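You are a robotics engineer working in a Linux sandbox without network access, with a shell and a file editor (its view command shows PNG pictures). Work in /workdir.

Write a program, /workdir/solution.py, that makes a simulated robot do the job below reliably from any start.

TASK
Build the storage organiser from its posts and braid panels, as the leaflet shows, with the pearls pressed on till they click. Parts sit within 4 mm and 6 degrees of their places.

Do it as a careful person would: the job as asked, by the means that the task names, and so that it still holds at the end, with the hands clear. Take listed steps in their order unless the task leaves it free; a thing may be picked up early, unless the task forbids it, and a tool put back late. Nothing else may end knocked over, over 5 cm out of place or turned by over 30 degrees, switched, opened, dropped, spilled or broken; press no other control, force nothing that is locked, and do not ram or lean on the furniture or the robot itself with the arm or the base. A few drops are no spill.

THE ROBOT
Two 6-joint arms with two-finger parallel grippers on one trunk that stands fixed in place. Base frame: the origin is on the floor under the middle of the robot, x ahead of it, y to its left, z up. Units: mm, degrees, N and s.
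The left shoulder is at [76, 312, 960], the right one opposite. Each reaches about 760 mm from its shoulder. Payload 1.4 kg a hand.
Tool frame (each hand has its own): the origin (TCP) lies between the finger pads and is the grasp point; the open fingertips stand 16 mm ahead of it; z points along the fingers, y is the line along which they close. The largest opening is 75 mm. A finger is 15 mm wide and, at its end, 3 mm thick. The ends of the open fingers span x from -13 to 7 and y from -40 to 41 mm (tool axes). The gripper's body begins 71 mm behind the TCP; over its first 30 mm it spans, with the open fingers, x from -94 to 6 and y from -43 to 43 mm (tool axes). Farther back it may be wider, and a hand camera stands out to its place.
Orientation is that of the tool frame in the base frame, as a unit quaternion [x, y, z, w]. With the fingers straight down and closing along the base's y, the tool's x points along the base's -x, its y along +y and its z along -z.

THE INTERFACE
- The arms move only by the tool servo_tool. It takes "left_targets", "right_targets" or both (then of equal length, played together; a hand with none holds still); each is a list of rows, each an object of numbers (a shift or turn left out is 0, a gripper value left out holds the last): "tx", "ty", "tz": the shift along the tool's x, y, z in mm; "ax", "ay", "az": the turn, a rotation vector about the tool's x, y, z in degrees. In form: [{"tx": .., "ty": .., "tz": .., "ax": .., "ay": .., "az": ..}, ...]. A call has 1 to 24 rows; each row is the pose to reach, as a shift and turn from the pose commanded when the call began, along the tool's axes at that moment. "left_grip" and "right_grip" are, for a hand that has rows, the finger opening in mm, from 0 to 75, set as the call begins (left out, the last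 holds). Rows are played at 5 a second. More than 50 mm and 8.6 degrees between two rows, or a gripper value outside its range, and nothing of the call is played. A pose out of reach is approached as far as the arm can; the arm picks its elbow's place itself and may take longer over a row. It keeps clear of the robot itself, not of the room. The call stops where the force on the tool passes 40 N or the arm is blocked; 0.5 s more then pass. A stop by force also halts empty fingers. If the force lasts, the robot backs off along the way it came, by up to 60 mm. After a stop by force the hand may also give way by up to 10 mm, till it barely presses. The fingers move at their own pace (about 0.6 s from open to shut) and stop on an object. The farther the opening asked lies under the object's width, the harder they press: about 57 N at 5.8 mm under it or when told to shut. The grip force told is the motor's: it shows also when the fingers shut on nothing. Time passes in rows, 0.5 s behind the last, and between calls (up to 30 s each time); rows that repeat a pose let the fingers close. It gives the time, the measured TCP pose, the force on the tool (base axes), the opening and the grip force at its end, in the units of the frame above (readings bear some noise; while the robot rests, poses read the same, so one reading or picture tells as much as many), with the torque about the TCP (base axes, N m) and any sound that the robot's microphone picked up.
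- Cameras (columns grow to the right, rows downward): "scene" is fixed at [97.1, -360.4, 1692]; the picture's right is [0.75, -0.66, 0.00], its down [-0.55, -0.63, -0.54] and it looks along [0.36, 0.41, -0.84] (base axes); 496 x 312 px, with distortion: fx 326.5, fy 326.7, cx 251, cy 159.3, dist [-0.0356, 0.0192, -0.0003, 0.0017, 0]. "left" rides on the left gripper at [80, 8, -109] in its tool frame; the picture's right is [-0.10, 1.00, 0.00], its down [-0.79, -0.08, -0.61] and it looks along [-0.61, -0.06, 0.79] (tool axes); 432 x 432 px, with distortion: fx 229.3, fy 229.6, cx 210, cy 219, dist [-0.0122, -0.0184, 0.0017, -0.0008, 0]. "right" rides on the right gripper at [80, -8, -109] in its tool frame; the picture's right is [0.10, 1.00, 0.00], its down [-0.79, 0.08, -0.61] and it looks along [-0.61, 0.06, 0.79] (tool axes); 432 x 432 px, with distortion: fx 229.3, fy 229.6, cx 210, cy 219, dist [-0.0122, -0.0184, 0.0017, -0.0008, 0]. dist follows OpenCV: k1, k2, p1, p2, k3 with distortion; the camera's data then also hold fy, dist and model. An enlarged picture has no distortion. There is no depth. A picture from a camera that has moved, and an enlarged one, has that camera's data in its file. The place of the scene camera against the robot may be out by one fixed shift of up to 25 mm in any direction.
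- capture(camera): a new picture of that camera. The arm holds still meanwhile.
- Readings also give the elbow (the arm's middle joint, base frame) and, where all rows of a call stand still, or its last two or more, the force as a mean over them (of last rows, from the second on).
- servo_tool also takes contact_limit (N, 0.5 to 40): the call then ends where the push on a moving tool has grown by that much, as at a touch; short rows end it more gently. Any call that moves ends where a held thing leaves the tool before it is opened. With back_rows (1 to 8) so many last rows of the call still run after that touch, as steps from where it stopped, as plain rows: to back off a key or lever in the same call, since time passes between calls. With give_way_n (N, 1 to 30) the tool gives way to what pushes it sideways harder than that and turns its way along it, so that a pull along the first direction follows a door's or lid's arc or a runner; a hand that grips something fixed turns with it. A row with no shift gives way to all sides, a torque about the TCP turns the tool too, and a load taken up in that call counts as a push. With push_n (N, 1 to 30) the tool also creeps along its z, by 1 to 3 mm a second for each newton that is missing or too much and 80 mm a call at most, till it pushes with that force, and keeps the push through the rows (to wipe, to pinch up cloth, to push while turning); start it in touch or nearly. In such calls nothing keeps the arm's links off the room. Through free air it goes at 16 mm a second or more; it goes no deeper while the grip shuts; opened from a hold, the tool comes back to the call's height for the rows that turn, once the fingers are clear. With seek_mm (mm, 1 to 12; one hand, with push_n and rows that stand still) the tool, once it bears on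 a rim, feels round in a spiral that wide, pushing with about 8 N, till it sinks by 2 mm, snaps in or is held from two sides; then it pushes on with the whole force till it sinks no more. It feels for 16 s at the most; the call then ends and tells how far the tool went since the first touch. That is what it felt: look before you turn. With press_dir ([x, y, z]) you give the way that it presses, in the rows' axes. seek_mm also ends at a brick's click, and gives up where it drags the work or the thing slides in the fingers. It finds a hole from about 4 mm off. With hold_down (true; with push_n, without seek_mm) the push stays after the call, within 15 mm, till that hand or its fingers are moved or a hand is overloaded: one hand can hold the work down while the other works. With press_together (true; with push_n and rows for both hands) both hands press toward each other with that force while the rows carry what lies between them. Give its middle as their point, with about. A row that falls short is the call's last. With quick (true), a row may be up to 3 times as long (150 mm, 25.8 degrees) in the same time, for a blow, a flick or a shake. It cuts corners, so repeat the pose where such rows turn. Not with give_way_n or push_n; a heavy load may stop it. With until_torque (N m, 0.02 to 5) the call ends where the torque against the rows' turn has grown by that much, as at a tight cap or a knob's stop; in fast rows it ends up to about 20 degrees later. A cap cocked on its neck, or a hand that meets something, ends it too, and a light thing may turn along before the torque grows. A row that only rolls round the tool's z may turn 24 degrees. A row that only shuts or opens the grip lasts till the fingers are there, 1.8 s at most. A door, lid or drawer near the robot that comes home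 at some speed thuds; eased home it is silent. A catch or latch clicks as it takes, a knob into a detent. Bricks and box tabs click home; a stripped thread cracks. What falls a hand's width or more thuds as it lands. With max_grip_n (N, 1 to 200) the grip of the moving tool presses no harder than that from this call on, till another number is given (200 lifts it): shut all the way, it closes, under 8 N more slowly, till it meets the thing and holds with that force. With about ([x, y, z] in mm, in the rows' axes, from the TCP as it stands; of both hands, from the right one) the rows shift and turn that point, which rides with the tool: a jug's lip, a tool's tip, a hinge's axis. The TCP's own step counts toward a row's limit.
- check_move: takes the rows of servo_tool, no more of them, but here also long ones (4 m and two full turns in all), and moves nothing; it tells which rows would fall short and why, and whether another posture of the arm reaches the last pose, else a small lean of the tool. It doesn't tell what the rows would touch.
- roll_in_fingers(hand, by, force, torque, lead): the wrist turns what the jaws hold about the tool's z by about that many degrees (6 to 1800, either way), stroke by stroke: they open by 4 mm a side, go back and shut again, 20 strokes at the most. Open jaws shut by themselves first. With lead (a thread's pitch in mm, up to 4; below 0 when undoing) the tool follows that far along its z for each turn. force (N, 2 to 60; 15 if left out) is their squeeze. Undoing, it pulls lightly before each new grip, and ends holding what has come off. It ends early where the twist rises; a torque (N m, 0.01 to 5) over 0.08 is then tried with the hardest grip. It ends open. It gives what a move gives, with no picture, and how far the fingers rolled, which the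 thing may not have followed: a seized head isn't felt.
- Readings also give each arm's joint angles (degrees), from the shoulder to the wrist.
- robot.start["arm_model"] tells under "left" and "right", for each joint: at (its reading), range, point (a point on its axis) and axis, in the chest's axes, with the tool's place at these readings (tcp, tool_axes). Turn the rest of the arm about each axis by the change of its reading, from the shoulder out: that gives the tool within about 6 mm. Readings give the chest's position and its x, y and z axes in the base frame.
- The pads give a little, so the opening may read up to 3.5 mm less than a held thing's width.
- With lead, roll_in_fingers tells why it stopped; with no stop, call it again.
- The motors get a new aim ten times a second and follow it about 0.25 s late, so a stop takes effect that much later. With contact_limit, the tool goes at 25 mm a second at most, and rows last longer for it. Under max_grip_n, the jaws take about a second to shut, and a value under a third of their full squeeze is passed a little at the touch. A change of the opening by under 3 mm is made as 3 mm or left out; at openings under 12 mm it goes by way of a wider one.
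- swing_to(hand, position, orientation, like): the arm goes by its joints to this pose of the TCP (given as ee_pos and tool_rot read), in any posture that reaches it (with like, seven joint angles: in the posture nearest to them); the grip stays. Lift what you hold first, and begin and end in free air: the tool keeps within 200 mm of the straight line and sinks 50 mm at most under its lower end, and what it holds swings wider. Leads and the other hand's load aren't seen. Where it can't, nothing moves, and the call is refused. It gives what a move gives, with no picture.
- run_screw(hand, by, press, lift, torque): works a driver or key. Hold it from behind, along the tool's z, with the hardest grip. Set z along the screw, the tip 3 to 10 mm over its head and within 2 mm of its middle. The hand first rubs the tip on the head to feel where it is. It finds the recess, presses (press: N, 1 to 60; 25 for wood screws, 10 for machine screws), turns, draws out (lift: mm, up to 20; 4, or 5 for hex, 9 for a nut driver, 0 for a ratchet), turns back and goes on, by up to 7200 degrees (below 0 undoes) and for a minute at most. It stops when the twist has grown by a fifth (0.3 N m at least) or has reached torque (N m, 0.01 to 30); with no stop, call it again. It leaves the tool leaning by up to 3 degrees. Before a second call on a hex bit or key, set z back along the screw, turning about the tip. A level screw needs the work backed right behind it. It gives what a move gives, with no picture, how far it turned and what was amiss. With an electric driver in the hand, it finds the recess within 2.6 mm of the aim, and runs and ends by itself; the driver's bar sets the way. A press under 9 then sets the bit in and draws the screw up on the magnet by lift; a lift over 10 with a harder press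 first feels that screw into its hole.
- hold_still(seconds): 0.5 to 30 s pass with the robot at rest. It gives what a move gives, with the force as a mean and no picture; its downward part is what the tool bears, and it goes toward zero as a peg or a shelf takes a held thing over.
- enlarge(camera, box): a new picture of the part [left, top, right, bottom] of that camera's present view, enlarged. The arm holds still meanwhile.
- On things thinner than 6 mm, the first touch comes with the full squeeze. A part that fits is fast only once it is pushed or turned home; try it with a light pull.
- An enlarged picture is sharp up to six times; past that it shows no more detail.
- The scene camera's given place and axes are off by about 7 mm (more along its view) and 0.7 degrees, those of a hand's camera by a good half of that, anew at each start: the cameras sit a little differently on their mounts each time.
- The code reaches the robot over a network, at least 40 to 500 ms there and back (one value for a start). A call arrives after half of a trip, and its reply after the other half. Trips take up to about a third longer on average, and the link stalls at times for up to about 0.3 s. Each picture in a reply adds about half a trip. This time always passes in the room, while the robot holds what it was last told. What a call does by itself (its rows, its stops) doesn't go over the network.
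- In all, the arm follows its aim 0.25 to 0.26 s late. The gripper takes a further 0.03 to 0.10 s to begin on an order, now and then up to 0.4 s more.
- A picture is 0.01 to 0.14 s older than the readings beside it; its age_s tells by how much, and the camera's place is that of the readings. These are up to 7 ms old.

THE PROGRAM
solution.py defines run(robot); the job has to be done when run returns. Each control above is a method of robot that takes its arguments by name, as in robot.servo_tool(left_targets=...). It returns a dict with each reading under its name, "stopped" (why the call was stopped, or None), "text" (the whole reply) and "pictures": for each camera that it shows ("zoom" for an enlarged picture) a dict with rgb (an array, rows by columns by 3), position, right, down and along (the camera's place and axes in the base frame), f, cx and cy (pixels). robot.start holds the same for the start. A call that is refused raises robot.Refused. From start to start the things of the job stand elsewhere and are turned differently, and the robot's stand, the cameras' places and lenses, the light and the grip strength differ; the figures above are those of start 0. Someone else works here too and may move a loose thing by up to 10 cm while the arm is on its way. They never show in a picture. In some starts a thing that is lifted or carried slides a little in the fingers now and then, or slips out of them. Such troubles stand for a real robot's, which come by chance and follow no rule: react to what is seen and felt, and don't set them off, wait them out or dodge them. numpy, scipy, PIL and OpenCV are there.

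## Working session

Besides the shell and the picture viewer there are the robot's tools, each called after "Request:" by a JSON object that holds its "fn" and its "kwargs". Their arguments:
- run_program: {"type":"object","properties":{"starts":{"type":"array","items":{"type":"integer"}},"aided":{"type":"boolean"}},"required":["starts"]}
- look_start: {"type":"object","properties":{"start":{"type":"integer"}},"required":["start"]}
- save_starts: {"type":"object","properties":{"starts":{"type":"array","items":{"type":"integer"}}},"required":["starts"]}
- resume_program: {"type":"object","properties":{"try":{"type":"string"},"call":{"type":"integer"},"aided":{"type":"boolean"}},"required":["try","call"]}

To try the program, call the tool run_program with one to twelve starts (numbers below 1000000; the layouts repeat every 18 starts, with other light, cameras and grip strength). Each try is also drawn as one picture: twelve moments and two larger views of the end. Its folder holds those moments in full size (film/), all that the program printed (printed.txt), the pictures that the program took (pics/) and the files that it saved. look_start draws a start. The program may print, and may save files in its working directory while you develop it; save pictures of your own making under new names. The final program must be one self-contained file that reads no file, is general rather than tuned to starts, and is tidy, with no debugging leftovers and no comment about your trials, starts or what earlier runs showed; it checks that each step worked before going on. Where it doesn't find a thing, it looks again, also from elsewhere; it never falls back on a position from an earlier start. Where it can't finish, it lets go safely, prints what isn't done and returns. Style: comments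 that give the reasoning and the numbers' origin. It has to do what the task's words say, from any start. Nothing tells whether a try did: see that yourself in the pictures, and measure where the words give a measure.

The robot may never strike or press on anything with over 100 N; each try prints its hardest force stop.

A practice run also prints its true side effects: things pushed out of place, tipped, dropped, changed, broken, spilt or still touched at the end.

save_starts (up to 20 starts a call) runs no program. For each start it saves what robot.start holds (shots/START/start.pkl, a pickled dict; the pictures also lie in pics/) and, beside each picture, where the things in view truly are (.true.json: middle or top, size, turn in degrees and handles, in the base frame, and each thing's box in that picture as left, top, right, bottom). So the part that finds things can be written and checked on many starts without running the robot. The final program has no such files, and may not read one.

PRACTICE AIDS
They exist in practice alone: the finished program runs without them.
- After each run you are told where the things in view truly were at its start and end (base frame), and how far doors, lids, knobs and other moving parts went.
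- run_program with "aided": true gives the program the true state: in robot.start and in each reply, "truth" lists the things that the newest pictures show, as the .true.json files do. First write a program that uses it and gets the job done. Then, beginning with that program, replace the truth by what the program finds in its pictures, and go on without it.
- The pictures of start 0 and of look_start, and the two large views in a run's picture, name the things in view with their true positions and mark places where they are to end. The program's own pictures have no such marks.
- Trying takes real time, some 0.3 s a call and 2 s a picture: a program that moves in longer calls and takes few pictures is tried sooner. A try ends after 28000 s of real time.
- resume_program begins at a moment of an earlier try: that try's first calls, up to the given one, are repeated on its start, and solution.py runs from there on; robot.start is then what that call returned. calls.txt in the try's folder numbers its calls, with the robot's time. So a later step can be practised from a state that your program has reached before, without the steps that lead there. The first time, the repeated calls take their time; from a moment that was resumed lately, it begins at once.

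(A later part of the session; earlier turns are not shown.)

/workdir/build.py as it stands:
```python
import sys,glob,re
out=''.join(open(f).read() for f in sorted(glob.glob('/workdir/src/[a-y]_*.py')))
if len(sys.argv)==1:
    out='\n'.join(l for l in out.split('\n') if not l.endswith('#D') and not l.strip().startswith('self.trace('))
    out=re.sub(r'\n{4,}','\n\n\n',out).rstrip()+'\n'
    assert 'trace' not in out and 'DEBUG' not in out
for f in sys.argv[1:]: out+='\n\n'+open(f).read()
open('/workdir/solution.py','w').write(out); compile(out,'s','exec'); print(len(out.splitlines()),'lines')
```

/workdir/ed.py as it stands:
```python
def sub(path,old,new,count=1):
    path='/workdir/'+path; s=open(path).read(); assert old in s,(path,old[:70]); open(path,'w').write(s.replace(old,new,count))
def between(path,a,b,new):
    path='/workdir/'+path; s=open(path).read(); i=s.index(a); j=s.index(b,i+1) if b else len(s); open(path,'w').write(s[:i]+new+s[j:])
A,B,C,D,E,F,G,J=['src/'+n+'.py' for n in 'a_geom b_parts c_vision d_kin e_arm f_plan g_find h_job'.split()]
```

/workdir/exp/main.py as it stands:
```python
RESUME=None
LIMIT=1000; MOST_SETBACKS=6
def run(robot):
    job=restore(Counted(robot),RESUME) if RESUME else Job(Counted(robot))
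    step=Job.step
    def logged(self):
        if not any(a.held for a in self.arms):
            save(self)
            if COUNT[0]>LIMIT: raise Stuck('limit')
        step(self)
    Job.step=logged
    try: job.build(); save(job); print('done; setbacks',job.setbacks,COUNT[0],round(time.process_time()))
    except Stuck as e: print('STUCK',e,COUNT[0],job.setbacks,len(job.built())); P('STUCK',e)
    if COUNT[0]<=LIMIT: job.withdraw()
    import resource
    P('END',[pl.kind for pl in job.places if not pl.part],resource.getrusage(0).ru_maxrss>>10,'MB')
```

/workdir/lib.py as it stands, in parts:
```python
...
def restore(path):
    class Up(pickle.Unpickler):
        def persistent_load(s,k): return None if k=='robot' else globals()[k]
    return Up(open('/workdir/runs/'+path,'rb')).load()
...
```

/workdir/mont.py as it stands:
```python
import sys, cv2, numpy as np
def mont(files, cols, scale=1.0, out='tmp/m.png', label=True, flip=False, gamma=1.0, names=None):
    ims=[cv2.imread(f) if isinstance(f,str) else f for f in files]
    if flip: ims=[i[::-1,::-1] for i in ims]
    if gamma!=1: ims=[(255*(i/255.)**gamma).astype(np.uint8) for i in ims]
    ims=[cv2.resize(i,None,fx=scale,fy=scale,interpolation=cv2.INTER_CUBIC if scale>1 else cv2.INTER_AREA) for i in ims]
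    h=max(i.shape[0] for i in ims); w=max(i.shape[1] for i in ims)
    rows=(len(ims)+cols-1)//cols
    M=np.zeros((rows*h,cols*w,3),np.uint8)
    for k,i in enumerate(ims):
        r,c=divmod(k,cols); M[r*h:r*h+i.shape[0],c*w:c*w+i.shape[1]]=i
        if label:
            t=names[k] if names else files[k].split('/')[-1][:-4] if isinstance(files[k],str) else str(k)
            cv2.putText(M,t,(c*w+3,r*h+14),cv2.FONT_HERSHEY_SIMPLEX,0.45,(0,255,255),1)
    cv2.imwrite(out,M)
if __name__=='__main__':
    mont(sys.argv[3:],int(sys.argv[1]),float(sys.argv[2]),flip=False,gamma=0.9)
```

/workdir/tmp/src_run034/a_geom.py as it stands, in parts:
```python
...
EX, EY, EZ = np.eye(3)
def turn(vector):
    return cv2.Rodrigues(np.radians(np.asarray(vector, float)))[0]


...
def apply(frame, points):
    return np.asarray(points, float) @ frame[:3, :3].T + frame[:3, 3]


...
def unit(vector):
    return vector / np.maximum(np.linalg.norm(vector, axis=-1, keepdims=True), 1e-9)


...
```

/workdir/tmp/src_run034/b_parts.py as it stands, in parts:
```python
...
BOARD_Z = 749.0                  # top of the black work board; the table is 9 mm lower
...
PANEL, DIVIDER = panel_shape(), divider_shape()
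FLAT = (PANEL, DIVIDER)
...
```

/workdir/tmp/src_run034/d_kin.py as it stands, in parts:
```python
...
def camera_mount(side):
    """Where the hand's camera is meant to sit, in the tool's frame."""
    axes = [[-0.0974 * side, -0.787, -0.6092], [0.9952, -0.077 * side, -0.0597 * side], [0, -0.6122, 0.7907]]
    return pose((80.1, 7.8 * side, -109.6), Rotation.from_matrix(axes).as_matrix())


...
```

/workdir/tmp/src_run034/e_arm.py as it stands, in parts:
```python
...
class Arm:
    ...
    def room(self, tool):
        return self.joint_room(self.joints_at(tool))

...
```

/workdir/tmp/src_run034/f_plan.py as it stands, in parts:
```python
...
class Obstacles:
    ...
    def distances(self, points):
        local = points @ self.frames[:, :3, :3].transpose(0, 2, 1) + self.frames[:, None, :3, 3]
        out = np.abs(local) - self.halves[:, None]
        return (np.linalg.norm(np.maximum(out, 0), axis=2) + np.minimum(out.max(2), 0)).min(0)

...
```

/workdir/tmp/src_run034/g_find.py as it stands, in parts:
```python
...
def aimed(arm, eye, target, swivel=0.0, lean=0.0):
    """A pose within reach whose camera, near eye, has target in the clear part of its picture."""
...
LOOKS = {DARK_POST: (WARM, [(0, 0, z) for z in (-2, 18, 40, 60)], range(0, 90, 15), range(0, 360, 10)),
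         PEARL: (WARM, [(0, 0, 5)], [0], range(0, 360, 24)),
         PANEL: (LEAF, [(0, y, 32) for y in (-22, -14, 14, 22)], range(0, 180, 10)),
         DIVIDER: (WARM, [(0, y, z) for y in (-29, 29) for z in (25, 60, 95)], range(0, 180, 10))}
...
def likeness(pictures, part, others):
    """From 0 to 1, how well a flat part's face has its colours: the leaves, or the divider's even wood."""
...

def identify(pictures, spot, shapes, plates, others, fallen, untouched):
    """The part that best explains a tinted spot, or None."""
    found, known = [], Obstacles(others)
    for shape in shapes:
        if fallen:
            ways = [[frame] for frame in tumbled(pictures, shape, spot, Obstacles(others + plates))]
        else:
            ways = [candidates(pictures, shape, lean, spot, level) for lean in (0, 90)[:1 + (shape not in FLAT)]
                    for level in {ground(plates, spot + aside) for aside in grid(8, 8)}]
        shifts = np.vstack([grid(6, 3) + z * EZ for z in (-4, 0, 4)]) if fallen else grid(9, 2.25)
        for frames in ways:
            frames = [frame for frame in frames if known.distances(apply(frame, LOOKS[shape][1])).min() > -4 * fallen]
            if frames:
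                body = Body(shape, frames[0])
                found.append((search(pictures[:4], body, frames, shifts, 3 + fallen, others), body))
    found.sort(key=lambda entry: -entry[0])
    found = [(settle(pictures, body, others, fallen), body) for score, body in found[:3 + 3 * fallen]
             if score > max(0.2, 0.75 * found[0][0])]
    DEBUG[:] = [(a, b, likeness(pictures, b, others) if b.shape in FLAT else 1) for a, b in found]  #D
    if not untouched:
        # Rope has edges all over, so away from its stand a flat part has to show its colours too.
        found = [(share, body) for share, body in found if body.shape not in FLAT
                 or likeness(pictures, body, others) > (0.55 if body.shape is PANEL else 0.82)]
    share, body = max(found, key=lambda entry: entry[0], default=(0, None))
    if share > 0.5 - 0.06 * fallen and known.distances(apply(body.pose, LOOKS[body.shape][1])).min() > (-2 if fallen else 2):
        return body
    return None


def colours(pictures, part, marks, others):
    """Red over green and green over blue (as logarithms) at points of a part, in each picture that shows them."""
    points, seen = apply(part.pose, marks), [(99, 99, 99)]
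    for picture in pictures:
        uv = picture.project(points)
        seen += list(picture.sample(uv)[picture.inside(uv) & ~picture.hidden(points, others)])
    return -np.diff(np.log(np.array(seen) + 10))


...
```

```bash
cd /workdir; sed -n 480,970p src/h_job.py
```

```text
            self.inspect(arm, apply(self.base.pose @ frame, 30 * EZ), 200, 3, watched, needed=0)
            error = six_of(inv(self.base.pose @ frame) @ part.pose)
            self.trace("seated", None, [], error)
            if np.abs(error[:3]).max() > 3.5 or np.abs(error[3:]).max() > 8:
                raise Trouble("the %s does not sit in its place" % part.kind)
        self.release(arm)
        part.pose, place.part = self.base.pose @ frame, part
        arm.line(backed(arm.pose, APPROACH), 12)

    # ---- panels

    def post_near(self, point):
        return min((place.part for place in self.steps[0] if place.part),
                   key=lambda post: np.linalg.norm(post.pose[:3, 3] - point))

    def mouth(self, place):
        """Where a panel's foot meets the grooves of its two posts, which have some play."""
        frame, ends = self.base.pose @ place.frame, []
        for sign in (-1, 1):
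            post = self.post_near(apply(frame, (0, sign * PITCH / 2, 0))).pose
            inward = min(np.r_[post[:3, :2].T, -post[:3, :2].T], key=lambda axis: sign * axis @ frame[:3, 1])
            ends.append(apply(post, POST_HEIGHT * EZ) + (CORE + 1) * inward)
        along = ends[1] - ends[0]
        return flat(*np.mean(ends, 0), np.degrees(np.arctan2(-along[0], along[1])))

    def panel_goals(self, places):
        def goals(grasp):
            for place, yaw in itertools.product(places, (0, 180)):
                tool = self.base.pose @ place.frame @ flat(0, 0, 0, yaw) @ inv(grasp.held)
                yield (place, yaw), [shifted(tool, height * EZ) for height in (0, 40, POST_HEIGHT + 22)], 40 * places.index(place)
        return goals

    def insert_panel(self, arm, place, yaw):
        """The grooves catch a panel from about 1.5 mm off, so it is set over them to 0.6 mm."""
        ends = np.array([(0, -PANEL_HALF, 0), (0, PANEL_HALF, 0)])

        def tool(height):
            return shifted(self.mouth(place), height * EZ) @ flat(0, 0, 0, yaw) @ inv(arm.grasp)

        def heights():
            return apply(inv(self.mouth(place)) @ arm.pose @ arm.grasp, ends)[:, 2]

        def look(reach, height=8, size=150):
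            self.inspect(arm, apply(self.mouth(place), height * EZ), size, reach, watched=True)

        # It is first looked at well over the posts, in case it has slid down in the fingers.
        self.go(arm, raised(arm, tool(22), 13))
        self.watch(arm, self.mouth(place)[:3, 3], 100)
        look(9, 30, 190)
        if min(arm.room(tool(height)) for height in (8, -POST_HEIGHT)) < -1.5:
            raise Trouble("as it sits in the fingers, the %s does not reach its place" % place.kind)
        for attempt in range(6):
            arm.poise(tool(0), apply(arm.grasp, ends), 6, 1)
            look(3)
            if np.abs(arm.misses(tool(0), apply(arm.grasp, ends))[:, :2]).max() > 0.6:
                arm.poise(tool(0), apply(arm.grasp, ends), 6, 0.6)
            miss = arm.misses(tool(0), apply(arm.grasp, ends))  #D
            arm.play([arm.command + arm.dip(self.mouth(place)[:3, 3], heights().min() + 3.5)] * 3)
            h1 = heights()  #D
            if heights().max() < -0.5:
                arm.line(tool(-8), 2, rest=1)
                h2 = heights()  #D
                look(3)
                self.trace("panel", None, [], miss[:, :2].ravel(), h1, h2, heights())
                if heights().max() < -4:
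                    break
            self.trace("panel failed", None, [], miss[:, :2].ravel(), h1)
            arm.line(shifted(arm.pose, (14 - heights().min()) * EZ), 5)
        else:
            raise Trouble("the %s does not go into its grooves" % place.kind)
        arm.line(tool(-POST_HEIGHT - 1.5), 7, rest=2)
        self.trace("panel home", None, [], heights(), arm.force)
        if heights().max() > 3 - POST_HEIGHT:
            look(9, -25, 190)
            arm.line(tool(-POST_HEIGHT - 3), 7, rest=2)
        if heights().max() > 8 - POST_HEIGHT:
            raise Trouble("the %s sticks in its grooves" % place.kind)
        self.fitted(arm, place, yaw)

    def passing_goals(self, giver, shape, places):
        """A flat part that is not held by its top, or is out of its place's reach, is passed to the other hand."""
        taker, obstacles, takings = self.other(giver), Obstacles(self.bodies()), []
        for (*hold, cost), tilt in itertools.product(face_holds(np.eye(4), shape, (0, 2)), range(-31, 54, 14)):
            taking = Grasp(*hold, tilt, 0, 0, cost)
            taking.opening = 36
            # The divider's handle has no room for two hands, so it is passed by its foot, and then back.
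            by_foot = shape is DIVIDER and taking.tool[2, 3] < 30
            taking.cost += 10 + abs(tilt - 18) / 3 if by_foot else choose_goal(taker, taking, self.panel_goals(places), obstacles)
            if taking.cost < np.inf:
                takings.append(taking)
        takings.sort(key=lambda taking: taking.cost)

        def goals(grasp):
            found = ((meeting(giver, grasp, taker, taking, obstacles), taking) for taking in takings)
            for tool, taking in itertools.islice((pair for pair in found if pair[0] is not None), 1 + len(giver.failed_at)):
                yield (tool, taking), [tool], taking.cost
        return goals

    def hand_over(self, giver, tool, taking):
        taker, part = self.other(giver), giver.held
        self.go(giver, tool)
        tool = giver.pose @ giver.grasp @ taking.tool
        self.go(taker, backed(tool, 80), taking.opening, make_way=False)
        taker.line(backed(tool, 45), 12, rest=2)  #D
        part.pose = giver.pose @ giver.grasp  #D
        self.trace("offer", [a.look(tool[:3, 3], 200) for a in (giver, taker)], [part], six_of(inv(backed(tool, 45)) @ taker.pose))
        taker.line(tool, 12, rest=2)
        reached = taker.pose
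        self.trace("meet", [a.look(tool[:3, 3], 200) for a in (giver, taker)], [part], six_of(inv(tool) @ taker.pose))
        taker.fingers(0, max_grip_n=200)
        self.trace("passed", None, [], giver.width, taker.width, six_of(inv(reached) @ taker.pose))
        if abs(taker.width - 5) > 3.5:
            taker.fingers(taking.opening)
            taker.line(backed(tool, 80), 15)
            raise Trouble("the %s hand did not get the %s" % (taker.name, part.kind))
        taker.held, taker.grasp = self.release(giver, 14), pose((inv(reached) @ tool)[:3, 3] * (1, 0, 1)) @ taking.held
        self.carrying = taker, taking, self.insert_panel
        giver.line(backed(giver.pose, 80), 15)
        if not taking.goal:
            self.rethink()

    # ---- pearls

    def pearl_goals(self, places):
        def goals(grasp):
            # A steep hand would have to press with its soft wrist.
            if -grasp.held[2, 2] > np.cos(np.radians(38)):
                for place, yaw in itertools.product(places, range(0, 360, 30)):
                    tool = self.base.pose @ place.frame @ flat(0, 0, 0, yaw) @ inv(grasp.held)
                    lever = tool[:2, :3] @ WRIST
                    yield (place, yaw), [tool, shifted(tool, 30 * EZ)], np.hypot(*lever) / 10 + 3 * places.index(place)
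        return goals

    def press_pearl(self, arm, place, yaw):
        """The socket finds the stud from about 2.5 mm off, and clicks on under 10 to 20 N."""
        post = self.post_near(apply(self.base.pose, place.frame[:3, 3]))

        def seat(height):
            return apply(post.pose, (POST_HEIGHT + height) * EZ)

        def tool(height):
            return flat(*seat(height), yaw_of(self.base.pose) + yaw) @ inv(arm.grasp)

        def height():
            return apply(inv(post.pose) @ arm.pose, arm.grasp[:3, 3])[2] - POST_HEIGHT

        self.go(arm, tool(25))
        self.inspect(arm, seat(10), 200, 8)
        arm.heard = ""
        for attempt in range(6):
            if attempt == 1:
                self.watch(arm, seat(10), 30)
                self.inspect(arm, seat(15), 160, 8, watched=True)
            arm.poise(tool(STUD_HEIGHT), [arm.grasp[:3, 3]], 5, 1.5)
            self.inspect(arm, seat(10), 90, 2.5, watched=attempt > 0)
            if np.abs(arm.misses(tool(STUD_HEIGHT), [arm.grasp[:3, 3]])[0, :2]).max() > 0.9:
                arm.poise(tool(STUD_HEIGHT), [arm.grasp[:3, 3]], 5, 0.9)
            self.trace("pearl over", None, [], arm.misses(tool(STUD_HEIGHT), [arm.grasp[:3, 3]])[0], height())
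            arm.play([arm.command + arm.dip(seat(0), height() - 4.5)] * 3)
            arm.line(tool(0), 2, rest=1)
            self.trace("pearl down", None, [], height(), arm.force)
            for force in (9, 15, 21, 28, 36) if height() < 4 else ():
                # The wrist is led by a little less, as its friction helps it hold.
                arm.play([arm.joints_at(tool(0)) + arm.bias(seat(0), -force * EZ) * (1, 1, 1, 0.8, 0.8, 0.8)] * 4)
                self.trace("press", None, [], force, height(), arm.force, arm.heard)
                if "snap" in arm.heard:
                    arm.play([arm.joints_at(tool(0))] * 3)
                    return self.fitted(arm, place, yaw)
            arm.line(tool(22), 5)
        raise Trouble("the pearl does not click on")

    # ---- setting parts aside

    def free_spots(self, arm, part):
        """A few places on the board with room round them, at a handy distance from the shoulder, and their costs."""
        spots = apply(self.board.pose, grid(135, 15, second_reach=405))
        room = Obstacles(self.bodies(part, self.board) + self.way()).distances(spots + 5 * EZ)
        cost = (np.abs(np.hypot(*(spots[:, :2] - arm.shoulder[:2]).T) - 380) / 10
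                + np.maximum(75 - room, 0) / 2 + np.maximum(320 - spots[:, 0], 0) / 4)
        cost[room < 27] = np.inf
        chosen = []
        while len(chosen) < 7 and cost.min() < np.inf:
            chosen.append((spots[cost.argmin()], cost.min()))
            cost[np.linalg.norm(spots - chosen[-1][0], axis=1) < 55] = np.inf
        return chosen

    def standing_goals(self, arm, part):
        """A pearl rights itself from a lean of 30 degrees; up to 14 are used."""
        spots = self.free_spots(arm, part)

        def goals(grasp):
            closing = grasp.held[1, :3]
            for lean in (0, 7, -7, 14, -14):
                frame = pose(COLLAR_RADIUS * np.sin(np.radians(abs(lean))) * EZ, turn(lean * closing))
                if abs(closing[2]) < 0.2 and (frame @ inv(grasp.held))[2, 2] < -0.55:
                    for (spot, cost), yaw in itertools.product(spots, range(0, 360, 30)):
                        rest = flat(*spot, yaw)
                        tool = rest @ frame @ inv(grasp.held)
                        yield (rest @ frame, rest), [tool, backed(tool, 35)], cost + abs(lean)
        return goals

    def handy_goals(self, arm, part):
        """The part rests as it did, but nearer. If it lies, then so that a hand that leans back can take it."""
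        obstacles, middle, rests = Obstacles(self.bodies(part)), apply(part.home, part.shape.centre), []
        things = Obstacles(self.bodies(part, self.board) + self.way())
        start = shifted(part.home, (np.abs(part.home[2, :3]) @ part.shape.half) * EZ - middle)
        for (spot, cost), yaw in itertools.product(self.free_spots(arm, part), range(0, 360, 20)):
            rest = flat(*spot, yaw) @ start
            body = apply(rest, part.shape.skin())
            if things.distances(body).min() < 10 or (np.abs(apply(inv(self.board.pose), body))[:, :2] > BOARD.half[:2]).any():
                continue
            if lean_of(rest) > 30:
                tool = pose(apply(rest, 0.65 * part.shape.height * EZ),
                            tool_axes(np.degrees(np.arctan2(rest[1, 2], rest[0, 2])), -35))
                tools = [backed(tool, distance) for distance in (6, APPROACH)]
                cost += reach_cost(arm, tools) + gap_cost(obstacles.hand_gap(arm, tools, 40))
            if cost < np.inf:
                rests.append((rest, cost))

        def goals(grasp):
            for rest, cost in rests:
                tool = rest @ inv(grasp.held)
                yield (rest, rest), [tool, backed(tool, 35)], cost
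        return goals

    def set_down(self, arm, goal, rest):
        tool = goal @ inv(arm.grasp)
        self.go(arm, shifted(tool, 20 * EZ))
        arm.line(shifted(tool, -1.5 * EZ), 4, rest=2)
        self.trace("set", None, [], six_of(inv(tool) @ arm.pose), arm.force)
        arm.relax()
        part = self.release(arm, 24)
        part.pose = shifted(rest, (part.pose[:3, 3] - goal[:3, 3]) * (1, 1, 0))
        self.loose.append(part)
        arm.line(backed(arm.pose, APPROACH), 10)

    def abandon(self, arm):
        """Lowers the held part onto a free spot, however it hangs, and lets go; it will have to be sought anew."""
        spot = min(self.free_spots(arm, arm.held), key=lambda entry: entry[1], default=[arm.held.home[:3, 3]])[0]
        outward = spot - arm.shoulder
        tool = pose(spot, tool_axes(np.degrees(np.arctan2(outward[1], outward[0])), 18))
        lowest = apply(tool, np.r_[hand_points(arm.width), apply(arm.grasp, arm.held.shape.skin())])[:, 2].min()
        rest = shifted(tool, (BOARD_Z + 1 - lowest) * EZ) @ arm.grasp
        self.set_down(arm, rest, rest)
        self.loose.pop()
        self.doubt = spot

    # ---- bringing the base within reach

    def work_pose(self):
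        """The pose nearest to WORK_SPOT that the base can slide to, staying on the board and off the fixtures."""
        fixtures = Obstacles([body for body in self.fixtures if body is not self.board])
        rim = grid(BASE.half[0], 10, second_reach=BASE.half[1])

        def free(shift):
            end = apply(self.base.pose, rim) + shift
            # The corner posts, on which the pearls are pressed, stay over the board.
            return ((np.abs(apply(inv(self.board.pose), end)[:, :2]) < BOARD.half[:2] + 6).all()
                    and all(fixtures.distances(end - share * shift - 8 * EZ).min() > 10 for share in (0, 0.25, 0.5, 0.75)))

        def cost(shift):
            return np.linalg.norm((self.base.pose[:2, 3] + shift[:2] - WORK_SPOT) * (1, 0.7)) + 0.2 * abs(shift[1])

        shift = next(filter(free, sorted(grid(200, 5, second_reach=35), key=cost)), np.zeros(3))
        return shifted(self.base.pose, shift) if cost(np.zeros(3)) > cost(shift) + 35 else None

    def way(self):
        """The room that the base still has to pass through."""
        if self.slide_to is None:
            return []
        shift = self.slide_to[:3, 3] - self.base.pose[:3, 3]
        return [Body(BASE, shifted(self.base.pose, share * shift)) for share in (0, 0.5, 1)]

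    def slide_base(self, post):
        """Takes hold of a post that stands in the base, and draws the base along by it."""
        shift = self.slide_to[:3, 3] - self.base.pose[:3, 3]

        def goals(grasp):
            yield (), [shifted(grasp.tool, shift)], 10 * grasp.skew
        plans = [(arm, plan(arm, post, goals, Obstacles(self.bodies(post)))) for arm in self.arms]
        arm, grasp = min(plans, key=lambda entry: entry[1].cost + 10 * (entry[0] is self.right) if entry[1] else np.inf)
        if grasp:
            self.aim = arm, grasp.tool
            self.go(arm, short_of(grasp.tool), grasp.opening)
            self.inspect(arm, post.pose[:3, 3], 220, 8)
            arm.line(post.pose @ inv(grasp.held), 10, rest=2)
            arm.fingers(0, max_grip_n=200)
            self.drag(arm, post.pose[:3, 3], shifted(self.base.pose, shift))
            arm.fingers(grasp.opening)
            arm.line(backed(arm.pose, APPROACH), 12)
            self.slide_to, self.aim = None, (arm, arm.pose)
            self.inspect(arm, post.pose[:3, 3], 260, 20)
        self.slide_to = None

    # ---- what to do next

    def ways(self, arm, part, places):
        """What can be done with a part, the most direct first: the goals, the last step and a cost."""
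        places = [place for place in places if place.kind == part.kind]
        if part.shape in FLAT:
            yield self.panel_goals(places), self.insert_panel, 0
            yield self.passing_goals(arm, part.shape, places), self.hand_over, 90
            return
        if part.shape is not PEARL:
            yield self.post_goals(places), self.insert_post, 0
        elif places and lean_of(part.home) < 30:
            yield self.pearl_goals(places), self.press_pearl, 0
        else:
            yield self.standing_goals(arm, part), self.set_down, 0
        # Other parts go first, as that may make room, but a lying post needs the base still bare.
        yield self.handy_goals(arm, part), self.set_down, 60 * (part.shape is PEARL or lean_of(part.home) < 30)

    def move_for(self, part, places):
        """The most direct way on for a part that is not too chancy, as cost, arm, grasp and last step."""
        arms = sorted(self.arms, key=lambda arm: np.linalg.norm(part.pose[:3, 3] - arm.shoulder))
        arms = [arm for arm in arms if np.linalg.norm(part.pose[:2, 3] - arm.shoulder[:2]) < 740]
        best, part.home = (np.inf,), part.pose
        for options in zip(*(self.ways(arm, part, places) for arm in arms)):
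            for arm, (goals, finish, extra) in zip(arms, options):
                grasp = plan(arm, part, goals, Obstacles(self.bodies(part)))
                if grasp and grasp.cost + extra < best[0]:
                    best = (grasp.cost + extra, arm, grasp, finish)
                if best[0] < (15 if part.shape in FLAT else 85) + 20 * part.moves:
                    return best
            if part.shape in FLAT and best[0] < 110:
                break
        return best

    def choose(self, parts, places):
        """The next move toward having one of the parts in one of the places: cost, arm, grasp, last step and part."""
        def urgency(part):
            distance = min(np.linalg.norm(part.pose[:3, 3] - arm.shoulder) for arm in self.arms)
            # A fallen panel may be in the way. The panels' first place is the farthest, and gets the handiest.
            # Other parts that lie or stand far off need a steep hand, for which there is more room early on.
            if part.shape in FLAT:
                return distance - 1000 * is_fallen(part)
            return -distance - 300 * (is_upright(part) == (part.shape is PEARL))

        best = (np.inf,)
        for part in sorted(parts, key=urgency):
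            move = self.move_for(part, places)
            if move[0] < best[0]:
                best = (*move, part)
            if best[0] < (np.inf if is_fallen(part) else 15 if part.shape in FLAT else 62):
                break
        return best

    def begin(self, move):
        if move[0] == np.inf or move[-1].moves > 7:
            raise Stuck("no grasp takes the next part on")
        cost, arm, grasp, finish, part = move
        self.trace("PLAN", None, [], part.kind, apply(part.pose, part.shape.centre).round(), int(lean_of(part.pose)), arm.name, finish.__name__, "cost %d tilt %d skew %d" % (cost, lean_of(grasp.tool @ pose(rot=turn((180, 0, 0)))), grasp.skew), getattr(grasp.goal[0], "frame", grasp.goal[0])[:2, 3].round(), grasp.width)
        part.moves += 1
        self.carrying = arm, grasp, finish
        self.take(arm, part, grasp)

    def open_places(self):
        """The empty places of the first step that is not complete."""
        return next(filter(None, ([place for place in step if not place.part] for step in self.steps)), [])

    def securing_move(self, places):
        """A jolt sets a lying pearl rolling, so it is stood up early: at once near the board's rim, else after the posts."""
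        early = places[0] in self.steps[0]
        pearls = [part for part in self.loose if part.shape is PEARL and not is_upright(part) and part.moves < 3
                  and (not early or 0 < min(BOARD.half[:2] - apply(inv(self.board.pose), part.pose[:3, 3])[:2] * (-1, 1)) < 45)]
        move = self.choose(pearls, [])
        return move if move[0] < (50 if early else 120) else None

    def step(self):
        places = self.open_places()
        if any(arm.held for arm in self.arms):
            arm, grasp, finish = self.carrying
            self.aim = arm, grasp.goal_tool
            finish(arm, *grasp.goal)
        elif self.missing():
            self.search_table()
        elif move := self.securing_move(places):
            self.begin(move)
        elif self.slide_to is not None:
            anchor = min(self.steps[0], key=lambda place: np.hypot(*place.frame[:2, 3]) + place.frame[0, 3] / 9)
            way = Obstacles(self.way())
            blocking = [part for part in self.loose if part.shape not in FLAT
                        and way.distances(apply(part.pose, part.shape.skin())).min() < 14]
            if not anchor.part:
                parts = [part for part in self.loose if part.kind == anchor.kind]
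                self.begin(self.choose([part for part in parts if part in blocking]
                                       or [part for part in parts if is_upright(part)] or parts, [anchor]))
            elif blocking:
                self.begin(self.choose(blocking, places))
            else:
                self.slide_base(anchor.part)
        else:
            self.begin(self.choose([part for part in self.loose if any(part.kind == place.kind for place in places)], places))

    def rethink(self):
        """Chooses anew where the part in hand goes: the base may have moved, or that way have failed."""
        arm, grasp, _ = self.carrying
        grasp.held, best = arm.grasp, np.inf
        for goals, finish, extra in self.ways(arm, arm.held, self.open_places()):
            cost = extra + choose_goal(arm, grasp, goals, Obstacles(self.bodies()), best - extra)
            if cost < best:
                best, self.carrying = cost, (arm, grasp, finish)
        self.trace("rethink", None, [], best, self.carrying[2].__name__)
        if best == np.inf:
            self.abandon(arm)
            raise Trouble("the part has to be taken anew")

    def recover(self):
        """After a mishap the place is looked over anew. A part that is still in the fingers is tried again."""
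        reply = self.robot.hold_still(seconds=1)
        for arm in self.arms:
            arm.note(reply)
        for arm in self.arms:
            if arm.held and arm.width < 2:
                self.trace("LOST", None, [], arm.held.kind, arm.pose[:3, 3])
                arm.held, self.aim, self.doubt = None, None, arm.pose[:3, 3]
        if self.aim:
            arm, tool = self.aim
            arm.failed_at.append(tool)
            self.aim, self.doubt = None, tool[:3, 3]
        if self.doubt is not None:
            self.look_round(self.doubt)
            self.doubt = None
        if any(arm.held for arm in self.arms):
            self.rethink()

    def review(self):
        """Looks at the finished organiser from both sides; returns the parts that it cannot confirm."""
        pictures, middle = [], apply(self.base.pose, 40 * EZ)
        for arm in self.arms:
            for eye in ((-170, 90, 230), (40, 260, 210)):
                self.go(arm, aimed(arm, middle + np.array(eye) * (1, arm.side, 1), middle), 75)
                pictures.append(arm.look(middle, 300))
            self.park(arm)
        self.find_base(pictures)
        doubtful = []
        for place in self.places:
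            part, before = place.part, place.part.pose
            fit = Fit(pictures, self.bodies(part)).tie(part, [1, 1, 2, 1, 1, 2]).solve((3, 2, 1.2))
            self.trace("review", None, [], part.kind, "%.2f %d" % fit.support[part], part.pose[:3, 3] - apply(self.base.pose, place.frame[:3, 3]))
            if fit.support[part][0] < 0.35 or np.linalg.norm(part.pose[:3, 3] - before[:3, 3]) > 4:
                doubtful.append(part.kind)
        self.trace("review", pictures, self.built())
        return doubtful

    def build(self):
        troubled = False
        while True:
            try:
                if troubled:
                    self.recover()
                troubled = False
                if not self.board:
                    self.survey()
                elif self.open_places():
                    self.step()
                else:
                    return self.review()
            except (Trouble, self.robot.Refused) as trouble:
                self.setbacks, troubled = self.setbacks + 1, True
                self.trace("TROUBLE", None, [], trouble)
                if self.setbacks > MOST_SETBACKS:
                    raise Stuck(str(trouble))

    def withdraw(self):
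        """Puts back what a hand still holds, and takes both hands out of the way."""
        for arm in self.arms:
            try:
                if arm.held:
                    self.abandon(arm)
                self.park(arm)
            except (Trouble, self.robot.Refused) as trouble:
                print("the %s hand could not withdraw: %s" % (arm.name, trouble))


def run(robot):
    job, doubtful = Job(robot), []
    try:
        doubtful = job.build()
    except Stuck as reason:
        print("stopped:", reason)
    if job.board:
        job.withdraw()
    undone = [place.kind for place in job.places if not place.part]
    print("not in place: " + ", ".join(undone) if undone else "all parts are fitted")
    if doubtful:
        print("the last look could not confirm: " + ", ".join(doubtful))
```

```bash
cd /workdir; cat tmp/fb.py; cat exp/common.py; cat tmp/lg.sh; cat tmp/g1.py
```

```text
# benchmark of the fallen-part finder
from lib import *
import sys,time
cv2.setNumThreads(1)
T={'032_start0/find115':(368,-133,753),'032_start1/find118':None,'032_start1/find144':(387,-121,751),'032_start1/find172':None,'032_start1/find190':None,'032_start1/find207':None,
'032_start3/find116':None,'032_start8/find116':(432,2,767),'032_start14/find115':(363,-16,753),'030_start21/find460':(427,-66,762),
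'033_start0/find116':(450,-69,766),'033_start0/find157':(389,-47,758),'033_start0/find206':(315,58,753),'033_start0/find228':(389,-129,760),'033_start0/find244':(381,-222,753),'033_start0/find288':(379,-183,752),
'033_start8/find115':(490,-90,766),'033_start8/find159':(342,62,751),'033_start8/find186':(338,-120,752),'033_start8/find208':(338,-120,752),'033_start14/find115':(430,-56,767),'033_start14/find158':(379,-43,752),
'033_start14/find188':None,'033_start14/find225':None,'033_start14/find238':None,'033_start3/find116':(494,42,768),'033_start3/find165':None,'033_start3/find177':None,'033_start1/find115':(457,1,767),'033_start1/find159':(405,-17,780),'033_start1/find186':(322,49,752),'034_start36/find378':(441,-78,780),'034_start38/find571':(482,-64,775),'034_start40/find475':(436,95,780),'034_start46/find531':(471,-186,780),'034_start47/find484':(407,-63,780)}
names=list(T)[int(sys.argv[1])::2] if sys.argv[1].isdigit() else sys.argv[1:]
for a in names:
    job,pictures,area=restore(a+'.pkl'); [vars(p).pop('tints',0) for p in pictures]; job.places[0].part=job.places[0].part or Body(LIGHT_POST,pose((0,0,0))); job.loose=[p for p in job.loose if p.shape in FLAT or job.built()[1:] or p is not [q for q in job.loose if q.kind=='light post'][0]]; t=time.time(); DEBUG2.clear()
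    cs=[]
    for p in pictures[1::2]:
        d=p.camera[:3,:3]@np.r_[(np.array(p.rgb.shape[1::-1])/2-p.centre)/p.focal,1]; cs.append(p.camera[:3,3]+d*(BOARD_Z-p.camera[2,3])/d[2])
    centre=np.median(cs,0); dist=np.abs(job.table()-centre).max(1); miss=job.missing()
    inner=job.find(pictures,job.table()[dist<135]); outer=job.find(pictures,job.table()[(dist>125)&(dist<240)])
    def tag(c): return 'T' if T[a] is not None and np.linalg.norm(c-T[a])<8 else 'F'
    cands=[x for d in DEBUG2 for x in d[4]]
    tr=sorted([(x[0],x[3]) for x in cands if tag(x[4])=='T'])[::-1][:1]; fa=[(x[0],x[3]) for x in cands if tag(x[4])=='F']
    print('%-20s'%a[1:],miss[-1][:5],'%2.0fs'%(time.time()-t),'want' if T[a] else 'none','in',[tag(apply(p.pose,p.shape.centre)) for p in inner],'out',[tag(apply(p.pose,p.shape.centre)) for p in outer],'true',tr,'false',sorted(fa,key=lambda x:-x[0]*x[1])[:2],flush=True)
import pickle, os, time
np.set_printoptions(precision=1,suppress=True,linewidth=200)
LOG=open('log.txt','w'); COUNT=[0,0]
def P(*a): print(*[round(float(x),2) if isinstance(x,(float,np.floating)) else x for x in a],file=LOG,flush=True)
def dbg(pic,bodies,name,others=()):
    scale=1.25
    im=cv2.resize((255*(pic.rgb[...,::-1]/255.)**.7).astype(np.uint8),None,fx=scale,fy=scale,interpolation=cv2.INTER_CUBIC)
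    cols=[(0,255,0),(0,0,255),(255,0,255),(255,255,0),(255,0,0)]
    for i,b in enumerate(bodies):
        for u,v in pic.project(apply(b.pose,pic.visible_edges(b,list(bodies)+list(others))[:,:3])):
            cv2.circle(im,(int(round((u+.5)*scale-.5)),int(round((v+.5)*scale-.5))),1,cols[i%5],-1)
    cv2.imwrite(name+'.jpg',im[::-1,::-1])
def _trace(self,what,pic,bodies,*a):
    P('  ',COUNT[0],what,*a)
    for i,p in enumerate(pic or []): dbg(p,bodies,'d%04d%s'%(COUNT[0],'abcdefghij'[i]),[q.hand for q in pic])
Job.trace=_trace
class Counted:
    def __init__(s,r): s.r=r; s.start=r.start; s.Refused=r.Refused
    def __getattr__(s,n):
        f=getattr(s.r,n)
        def g(**k):
            COUNT[0]+=1; r=f(**k)
            odd=[l[:200] for l in r['text'].split('\n') if l and not l.startswith(('t:','left_','right_','chest','stops so far','left joints allow','right joints allow'))]
            if odd and n not in ('capture','enlarge'): P('  !',COUNT[0],n,odd)
            return r
        return g
def save(job,extra=None):
    G={id(v):k for k,v in globals().items() if isinstance(v,(Shape,type)) and getattr(v,'__module__','')==Job.__module__}
    class Pk(pickle.Pickler):
        def persistent_id(s,o): return 'robot' if o is job.robot else G.get(id(o))
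    if extra:
        with open('find%d.pkl'%COUNT[0],'wb') as f: return Pk(f).dump((job,*extra))
    with open('state%d.pkl'%COUNT[0],'wb') as f: Pk(f).dump(job)
    P('== saved',COUNT[0],round(time.process_time()),round(time.time()-T0))
def restore(robot,path):
    class Up(pickle.Unpickler):
        def persistent_load(s,k): return robot if k=='robot' else globals()[k]
    COUNT[0]=int(path.split('state')[1][:-4])
    job=Up(open('/workdir/runs/'+path,'rb')).load()
    for a in job.arms: a.home=pose((330, 400 * a.side, 995), tool_axes(0, 14))
    for b in job.bodies(): b.__dict__.setdefault('stand',None); b.__dict__.setdefault('home',b.pose)
    for a in job.arms: a.__dict__.setdefault('failed_at',[])
    job.aim=job.doubt=None
    for p in job.loose:
        if p.shape in (PANEL,DIVIDER) and not p.stand:
            p.stand=min([b for b in job.fixtures if b.shape is STAND],key=lambda b:np.linalg.norm(b.pose[:3,3]-p.pose[:3,3])); p.stand.pose=flat(*p.pose[:3,3],yaw_of(p.pose))
    return job
_find=Job.find
def _saving(self,pictures,area,*a):
    if self.missing() and len(pictures)<20: save(self,(pictures,area))
    return _find(self,pictures,area,*a)
Job.find=_saving
cv2.setNumThreads(1)
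T0=time.time()
#!/bin/bash
# compact log view: lg.sh run start from to
awk -v a=${3:-0} -v b=${4:-99999} '{n=($1=="!")?$2:$1} n+0>=a && n+0<=b && $1!="=="' runs/$1_start$2/log.txt | tr -s ' ' | sed 's/\[ /[/g; s/np.float64//g' | cut -c1-${W:-190}
from lib import *
import sys
rows=[]
for a in sys.argv[1:]:
    job,pictures,area=restore(a)
    rows.append(np.hstack([draw(p,[],0.85) for p in pictures[1::2]]))
cv2.imwrite('tmp/m.png',np.vstack(rows))
```

```bash
cd /workdir; python3 - <<'E'
from ed import *
between(G,"    if not untouched:\n        # Rope has edges","def colours(",'''    if not untouched:
        # Rope has edges all over, so away from its stand a flat part has to show its colours too.
        found = [(share - (LIKE[body.shape][0] * max(0, LIKE[body.shape][1] - likeness(pictures, body, others))
                           if body.shape in FLAT else 0), body) for share, body in found]
    share, body = max(found, key=lambda entry: entry[0], default=(0, None))
    if share > 0.5 - 0.06 * fallen and known.distances(apply(body.pose, LOOKS[body.shape][1])).min() > (-2 if fallen else 2):
        return body
    return None


''')
sub(G,"def identify(","LIKE = {PANEL: (0.4, 0.6), DIVIDER: (2, 0.85)}\n\n\ndef identify(")
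E
python3 build.py exp/common.py exp/main.py; cd tmp; cat lib.py | head -30; cd ..; (timeout 560 python3 tmp/fb.py 0 > tmp/fb0.txt 2>&1 &  timeout 560 python3 tmp/fb.py 1 > tmp/fb1.txt 2>&1; wait); cat tmp/fb0.txt tmp/fb1.txt | cut -c1-150
```

```text
2663 lines
32_start0/find115    red p  9s want in ['T'] out [] true [(0.71, 0.8)] false [(0.35, 0.47), (0.27, 0.44)]
32_start1/find144    red p  9s want in ['T'] out [] true [(0.73, 0.86)] false [(0.45, 0.68), (0.38, 0.48)]
32_start1/find190    divid 115s none in [] out [] true [] false [(0.42, 0.21), (0.42, 0.19)]
32_start3/find116    red p 14s none in [] out [] true [] false [(0.4, 0.0), (0.41, 0.0)]
32_start14/find115   red p  7s want in ['T'] out [] true [(0.75, 0.86)] false [(0.35, 0.33), (0.39, 0.21)]
33_start0/find116    red p  8s want in ['T'] out [] true [(0.6, 0.79)] false [(0.24, 0.48), (0.24, 0.47)]
33_start0/find206    divid 10s want in ['T'] out [] true [(0.54, 0.94)] false [(0.27, 0.95), (0.23, 0.95)]
33_start0/find244    green  7s want in ['T'] out [] true [(0.71, 0.89)] false [(0.28, 0.3), (0.24, 0.32)]
33_start8/find115    red p  7s want in ['T'] out [] true [(0.64, 0.84)] false [(0.3, 0.53), (0.32, 0.43)]
33_start8/find186    divid 22s want in ['T'] out [] true [(0.48, 0.94)] false [(0.31, 0.8), (0.31, 0.79)]
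33_start14/find115   red p  6s want in ['T'] out [] true [(0.71, 0.88)] false [(0.41, 0.59), (0.3, 0.62)]
33_start14/find188   red p 16s none in [] out [] true [] false [(0.34, 0.21), (0.32, 0.21)]
33_start14/find238   red p  4s none in [] out [] true [] false []
33_start3/find165    red p 37s none in [] out [] true [] false [(0.4, 0.62), (0.36, 0.58)]
33_start1/find115    red p  7s want in ['T'] out [] true [(0.59, 0.8)] false [(0.26, 0.49), (0.26, 0.37)]
33_start1/find186    divid 23s want in ['T'] out [] true [(0.57, 0.92)] false [(0.26, 0.89), (0.23, 0.83)]
34_start38/find571   red p  3s want in [] out [] true [(0.37, 0.0)] false [(0.42, 0.0)]
34_start46/find531   green  1s want in ['T'] out [] true [(0.73, 0.32)] false [(0.36, 0.07)]
32_start1/find118    red p  6s none in [] out [] true [] false [(0.43, 0.0), (0.32, 0.0)]
32_start1/find172    divid 155s none in [] out [] true [] false [(0.56, 0.75), (0.53, 0.74)]
32_start1/find207    divid 30s none in [] out [] true [] false [(0.38, 0.02), (0.39, 0.0)]
32_start8/find116    red p 10s want in ['T'] out [] true [(0.67, 0.86)] false [(0.29, 0.67), (0.29, 0.67)]
30_start21/find460   green  9s want in ['T'] out [] true [(0.65, 0.8)] false [(0.28, 0.59), (0.3, 0.55)]
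33_start0/find157    red p  6s want in ['T'] out [] true [(0.63, 0.89)] false [(0.33, 0.61), (0.31, 0.6)]
33_start0/find228    green  7s want in ['T'] out [] true [(0.71, 0.9)] false [(0.29, 0.45), (0.27, 0.29)]
33_start0/find288    green  6s want in ['T'] out [] true [(0.67, 0.82)] false [(0.28, 0.47), (0.25, 0.31)]
33_start8/find159    red p  9s want in ['T'] out [] true [(0.71, 0.86)] false [(0.36, 0.39), (0.31, 0.32)]
33_start8/find208    divid 106s want in [] out ['F'] true [] false [(0.48, 0.92), (0.45, 0.91)]
33_start14/find158   red p  5s want in ['T'] out [] true [(0.72, 0.85)] false []
33_start14/find225   red p  9s none in [] out [] true [] false [(0.34, 0.38), (0.32, 0.32)]
33_start3/find116    red p  4s want in ['T'] out [] true [(0.51, 0.82)] false [(0.28, 0.66)]
33_start3/find177    red p 18s none in [] out [] true [] false [(0.35, 0.42), (0.3, 0.48)]
33_start1/find159    red p  1s want in ['T'] out [] true [(0.68, 0.6)] false []
34_start36/find378   red p  1s want in ['T'] out [] true [(0.68, 0.34)] false []
34_start40/find475   red p  2s want in [] out [] true [] false [(0.43, 0.16), (0.43, 0.16)]
34_start47/find484   green  5s want in [] out [] true [(0.35, 0.13)] false [(0.37, 0.26), (0.35, 0.0)]cat: lib.py: No such file or directory
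```

```bash
cd /workdir; timeout 100 python3 tmp/g1.py 034_start38/find571.pkl 034_start40/find475.pkl 034_start47/find484.pkl; for s in 36 38 40 46 47; do echo == $s; grep -E "INJECT|TROUBLE|LOST|STUCK|gone|found \[\(" runs/034_start$s/log.txt | tail -n +2 | cut -c1-170; done
```

```text
== 36
   INJECT 361 red panel [447.  -74.2 893.2]
   363 TROUBLE injected
   364 LOST red panel [423.8 -37.7 969.2]
STUCK not to be found: red panel
== 38
   242 TROUBLE something holds the left hand back
   256 gone light post [352.6 166.5 791.4]
   256 found [('light post', [399.0, 174.0, 759.0], 90)] []
   446 TROUBLE the red panel does not go into its grooves
   INJECT 553 red panel [484.5 -69.5 876.5]
   555 TROUBLE injected
   556 LOST red panel [433.4 -52.6 922.2]
STUCK not to be found: red panel
== 40
   354 TROUBLE the way is out of the left arm's reach
   INJECT 457 red panel [432.  101.3 866.3]
   459 TROUBLE injected
   460 LOST red panel [418.6 126.  912.8]
STUCK not to be found: red panel
== 46
   265 TROUBLE the left arm did not get there: stopped in row 1 (left hand): the held thing left the tool; the commanded pose is now the measured one
   266 LOST light post [265.2 218.3 863.9]
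   281 found [('light post', [275.0, 215.0, 792.0], 0)] []
   311 TROUBLE the pearl is not where it was
   326 gone pearl [357.5 140.4 758.4]
   326 found [('pearl', [404.0, 170.0, 761.0], 88)] []
   INJECT 516 green panel [ 473.4 -186.9  870.8]
   518 TROUBLE injected
   519 LOST green panel [461.7 -95.  930.8]
   596 gone pearl [358.8 172.9 763.8]
   596 found [('pearl', [361.0, 173.0, 765.0], 0)] ['green panel']
STUCK not to be found: green panel
== 47
   INJECT 467 green panel [415.9 -62.5 889.9]
   469 TROUBLE injected
   470 LOST green panel [422.2   3.8 940. ]
   497 found [('green panel', [409.0, -55.0, 773.0], 2)] []
   521 found [('green panel', [406.0, -59.0, 780.0], 2)] []
   557 found [('green panel', [406.0, -60.0, 780.0], 0)] []
   582 gone pearl [402.2 286.2 763.8]
   582 found [('pearl', [394.0, 284.0, 765.0], 0)] ['green panel']
   606 gone pearl [402.5 403.4 763.8]
   606 found [('pearl', [393.0, 401.0, 765.0], 0)] ['green panel']
STUCK not to be found: green panel
```

View /workdir/tmp/m.png

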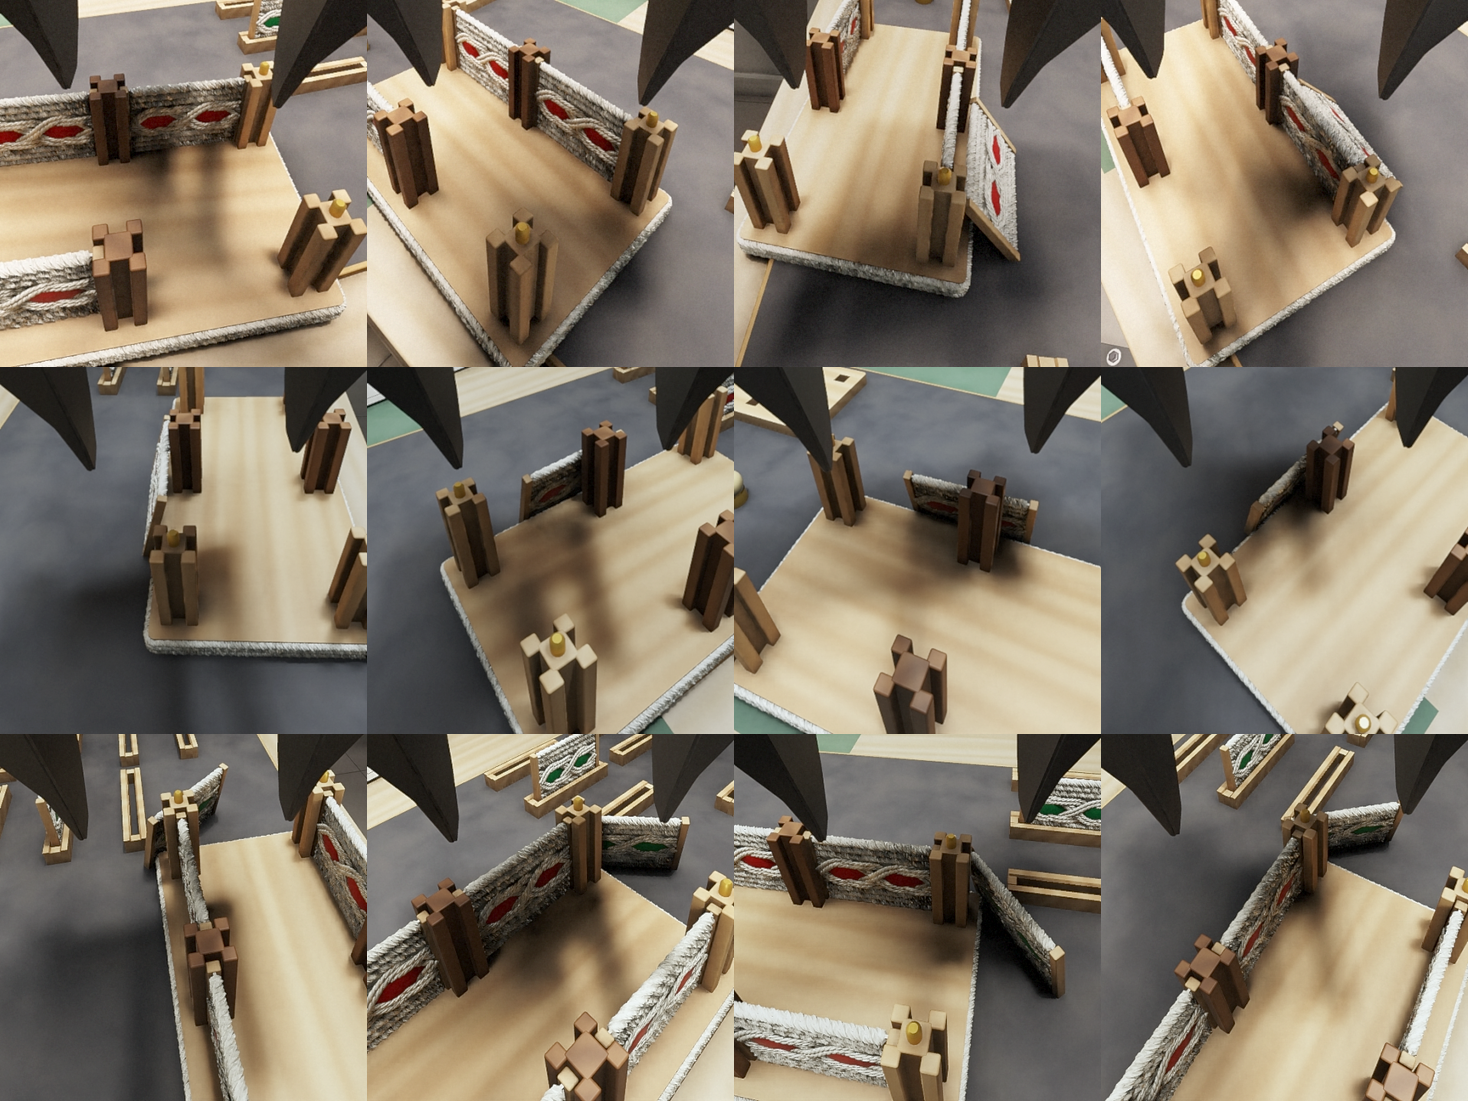

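```bash
cd /workdir; for f in runs/02[4-9]_start*/log.txt runs/03[014]_start*/log.txt; do awk -v f=$f '/INJECT/{inj=$2} /took/{t=$1} /left the tool|slipped/{ if ($2=="TROUBLE") msg=substr($0,index($0,"stopped"),20)} /LOST/{ if (!(inj && $1-inj<5)) print f, "took",t, $0, msg}' $f; done | sed 's/runs.//; s/.log.txt//' | tr -s ' ' | cut -c1-140; ls -d runs/02[4-9]_start* runs/03[014]_start* | wc -l
```

```text
028_start15 took 374 447 LOST red panel [ 633.1 -230.2 831.8] stopped in row 4 (ri
028_start7 took 454 496 LOST red panel [352.6 -94.1 889.9] stopped in row 11 (r
028_start9 took 443 446 LOST green panel [ 378.7 -153.2 919.4] stopped in row 15 (r
030_start21 took 398 447 LOST green panel [439. -30.6 911.9] stopped in row 18 (r
030_start30 took 515 517 LOST green panel [ 480.2 -174.9 917.9] stopped in row 6 (ri
034_start39 took 297 302 LOST pearl [491.4 500.3 791.2] stopped in row 4 (le
034_start39 took 685 686 LOST divider [ 634.5 -221.3 862.7] 685 TROUBLE the d
034_start42 took 620 621 LOST divider [ 640.8 -284.6 870.9] 620 TROUBLE the d
034_start43 took 321 324 LOST pearl [366.6 228. 828.9] stopped in row 1 (le
034_start43 took 802 807 LOST pearl [435.7 359.5 797.7] stopped in row 4 (le
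034_start44 took 236 239 LOST dark post [431.2 159.3 928.4] stopped in row 8 (le
034_start46 took 263 266 LOST light post [265.2 218.3 863.9] stopped in row 1 (le
43
```

```bash
cd /workdir; cat > tmp/a1.py <<'E'
from lib import *
job,pictures,area=restore('034_start40/find475.pkl')
for c in [(436,95),(482,-64),(407,-63),(600,-250),(600,300),(330,0)]:
    c=np.r_[c,BOARD_Z]; print(c)
    for arm in job.arms:
        back=unit((arm.shoulder-c)*(1,1,0)); out=[]
        for az in (-150,-125,-100,100,125,150):
            best=None
            for d,h in ((170,250),(130,250),(90,270)):
              for sw in (0,-30,30):
                eye=c+d*turn((0,0,az))@back+h*EZ
                t=aimed(arm,eye,c,sw); e=apply(t,camera_mount(arm.side)[:3,3])
                if np.linalg.norm(e-eye)<15 and arm.room(t)>5 and not best: best=(d,sw)
            out.append((az,best))
        print('  ',arm.name,out)
E
timeout 200 python3 tmp/a1.py
```

```text
[436.  95. 749.]
   left [(-150, (90, 30)), (-125, None), (-100, (130, 0)), (100, (130, 0)), (125, None), (150, (90, -30))]
   right [(-150, None), (-125, None), (-100, None), (100, None), (125, None), (150, None)]
[482. -64. 749.]
   left [(-150, None), (-125, None), (-100, None), (100, None), (125, None), (150, None)]
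   right [(-150, None), (-125, None), (-100, None), (100, None), (125, None), (150, None)]
[407. -63. 749.]
   left [(-150, None), (-125, None), (-100, None), (100, None), (125, None), (150, None)]
   right [(-150, None), (-125, None), (-100, (130, 0)), (100, (130, 0)), (125, None), (150, (90, -30))]
[ 600. -250.  749.]
   left [(-150, None), (-125, None), (-100, None), (100, None), (125, None), (150, None)]
   right [(-150, None), (-125, None), (-100, None), (100, None), (125, None), (150, None)]
[600. 300. 749.]
   left [(-150, None), (-125, None), (-100, None), (100, None), (125, None), (150, None)]
   right [(-150, None), (-125, None), (-100, None), (100, None), (125, None), (150, None)]
[330.   0. 749.]
   left [(-150, (90, 30)), (-125, (90, 30)), (-100, (130, 0)), (100, (130, 0)), (125, None), (150, (90, -30))]
   right [(-150, None), (-125, None), (-100, (130, 0)), (100, (130, 0)), (125, (90, -30)), (150, (90, -30))]
```

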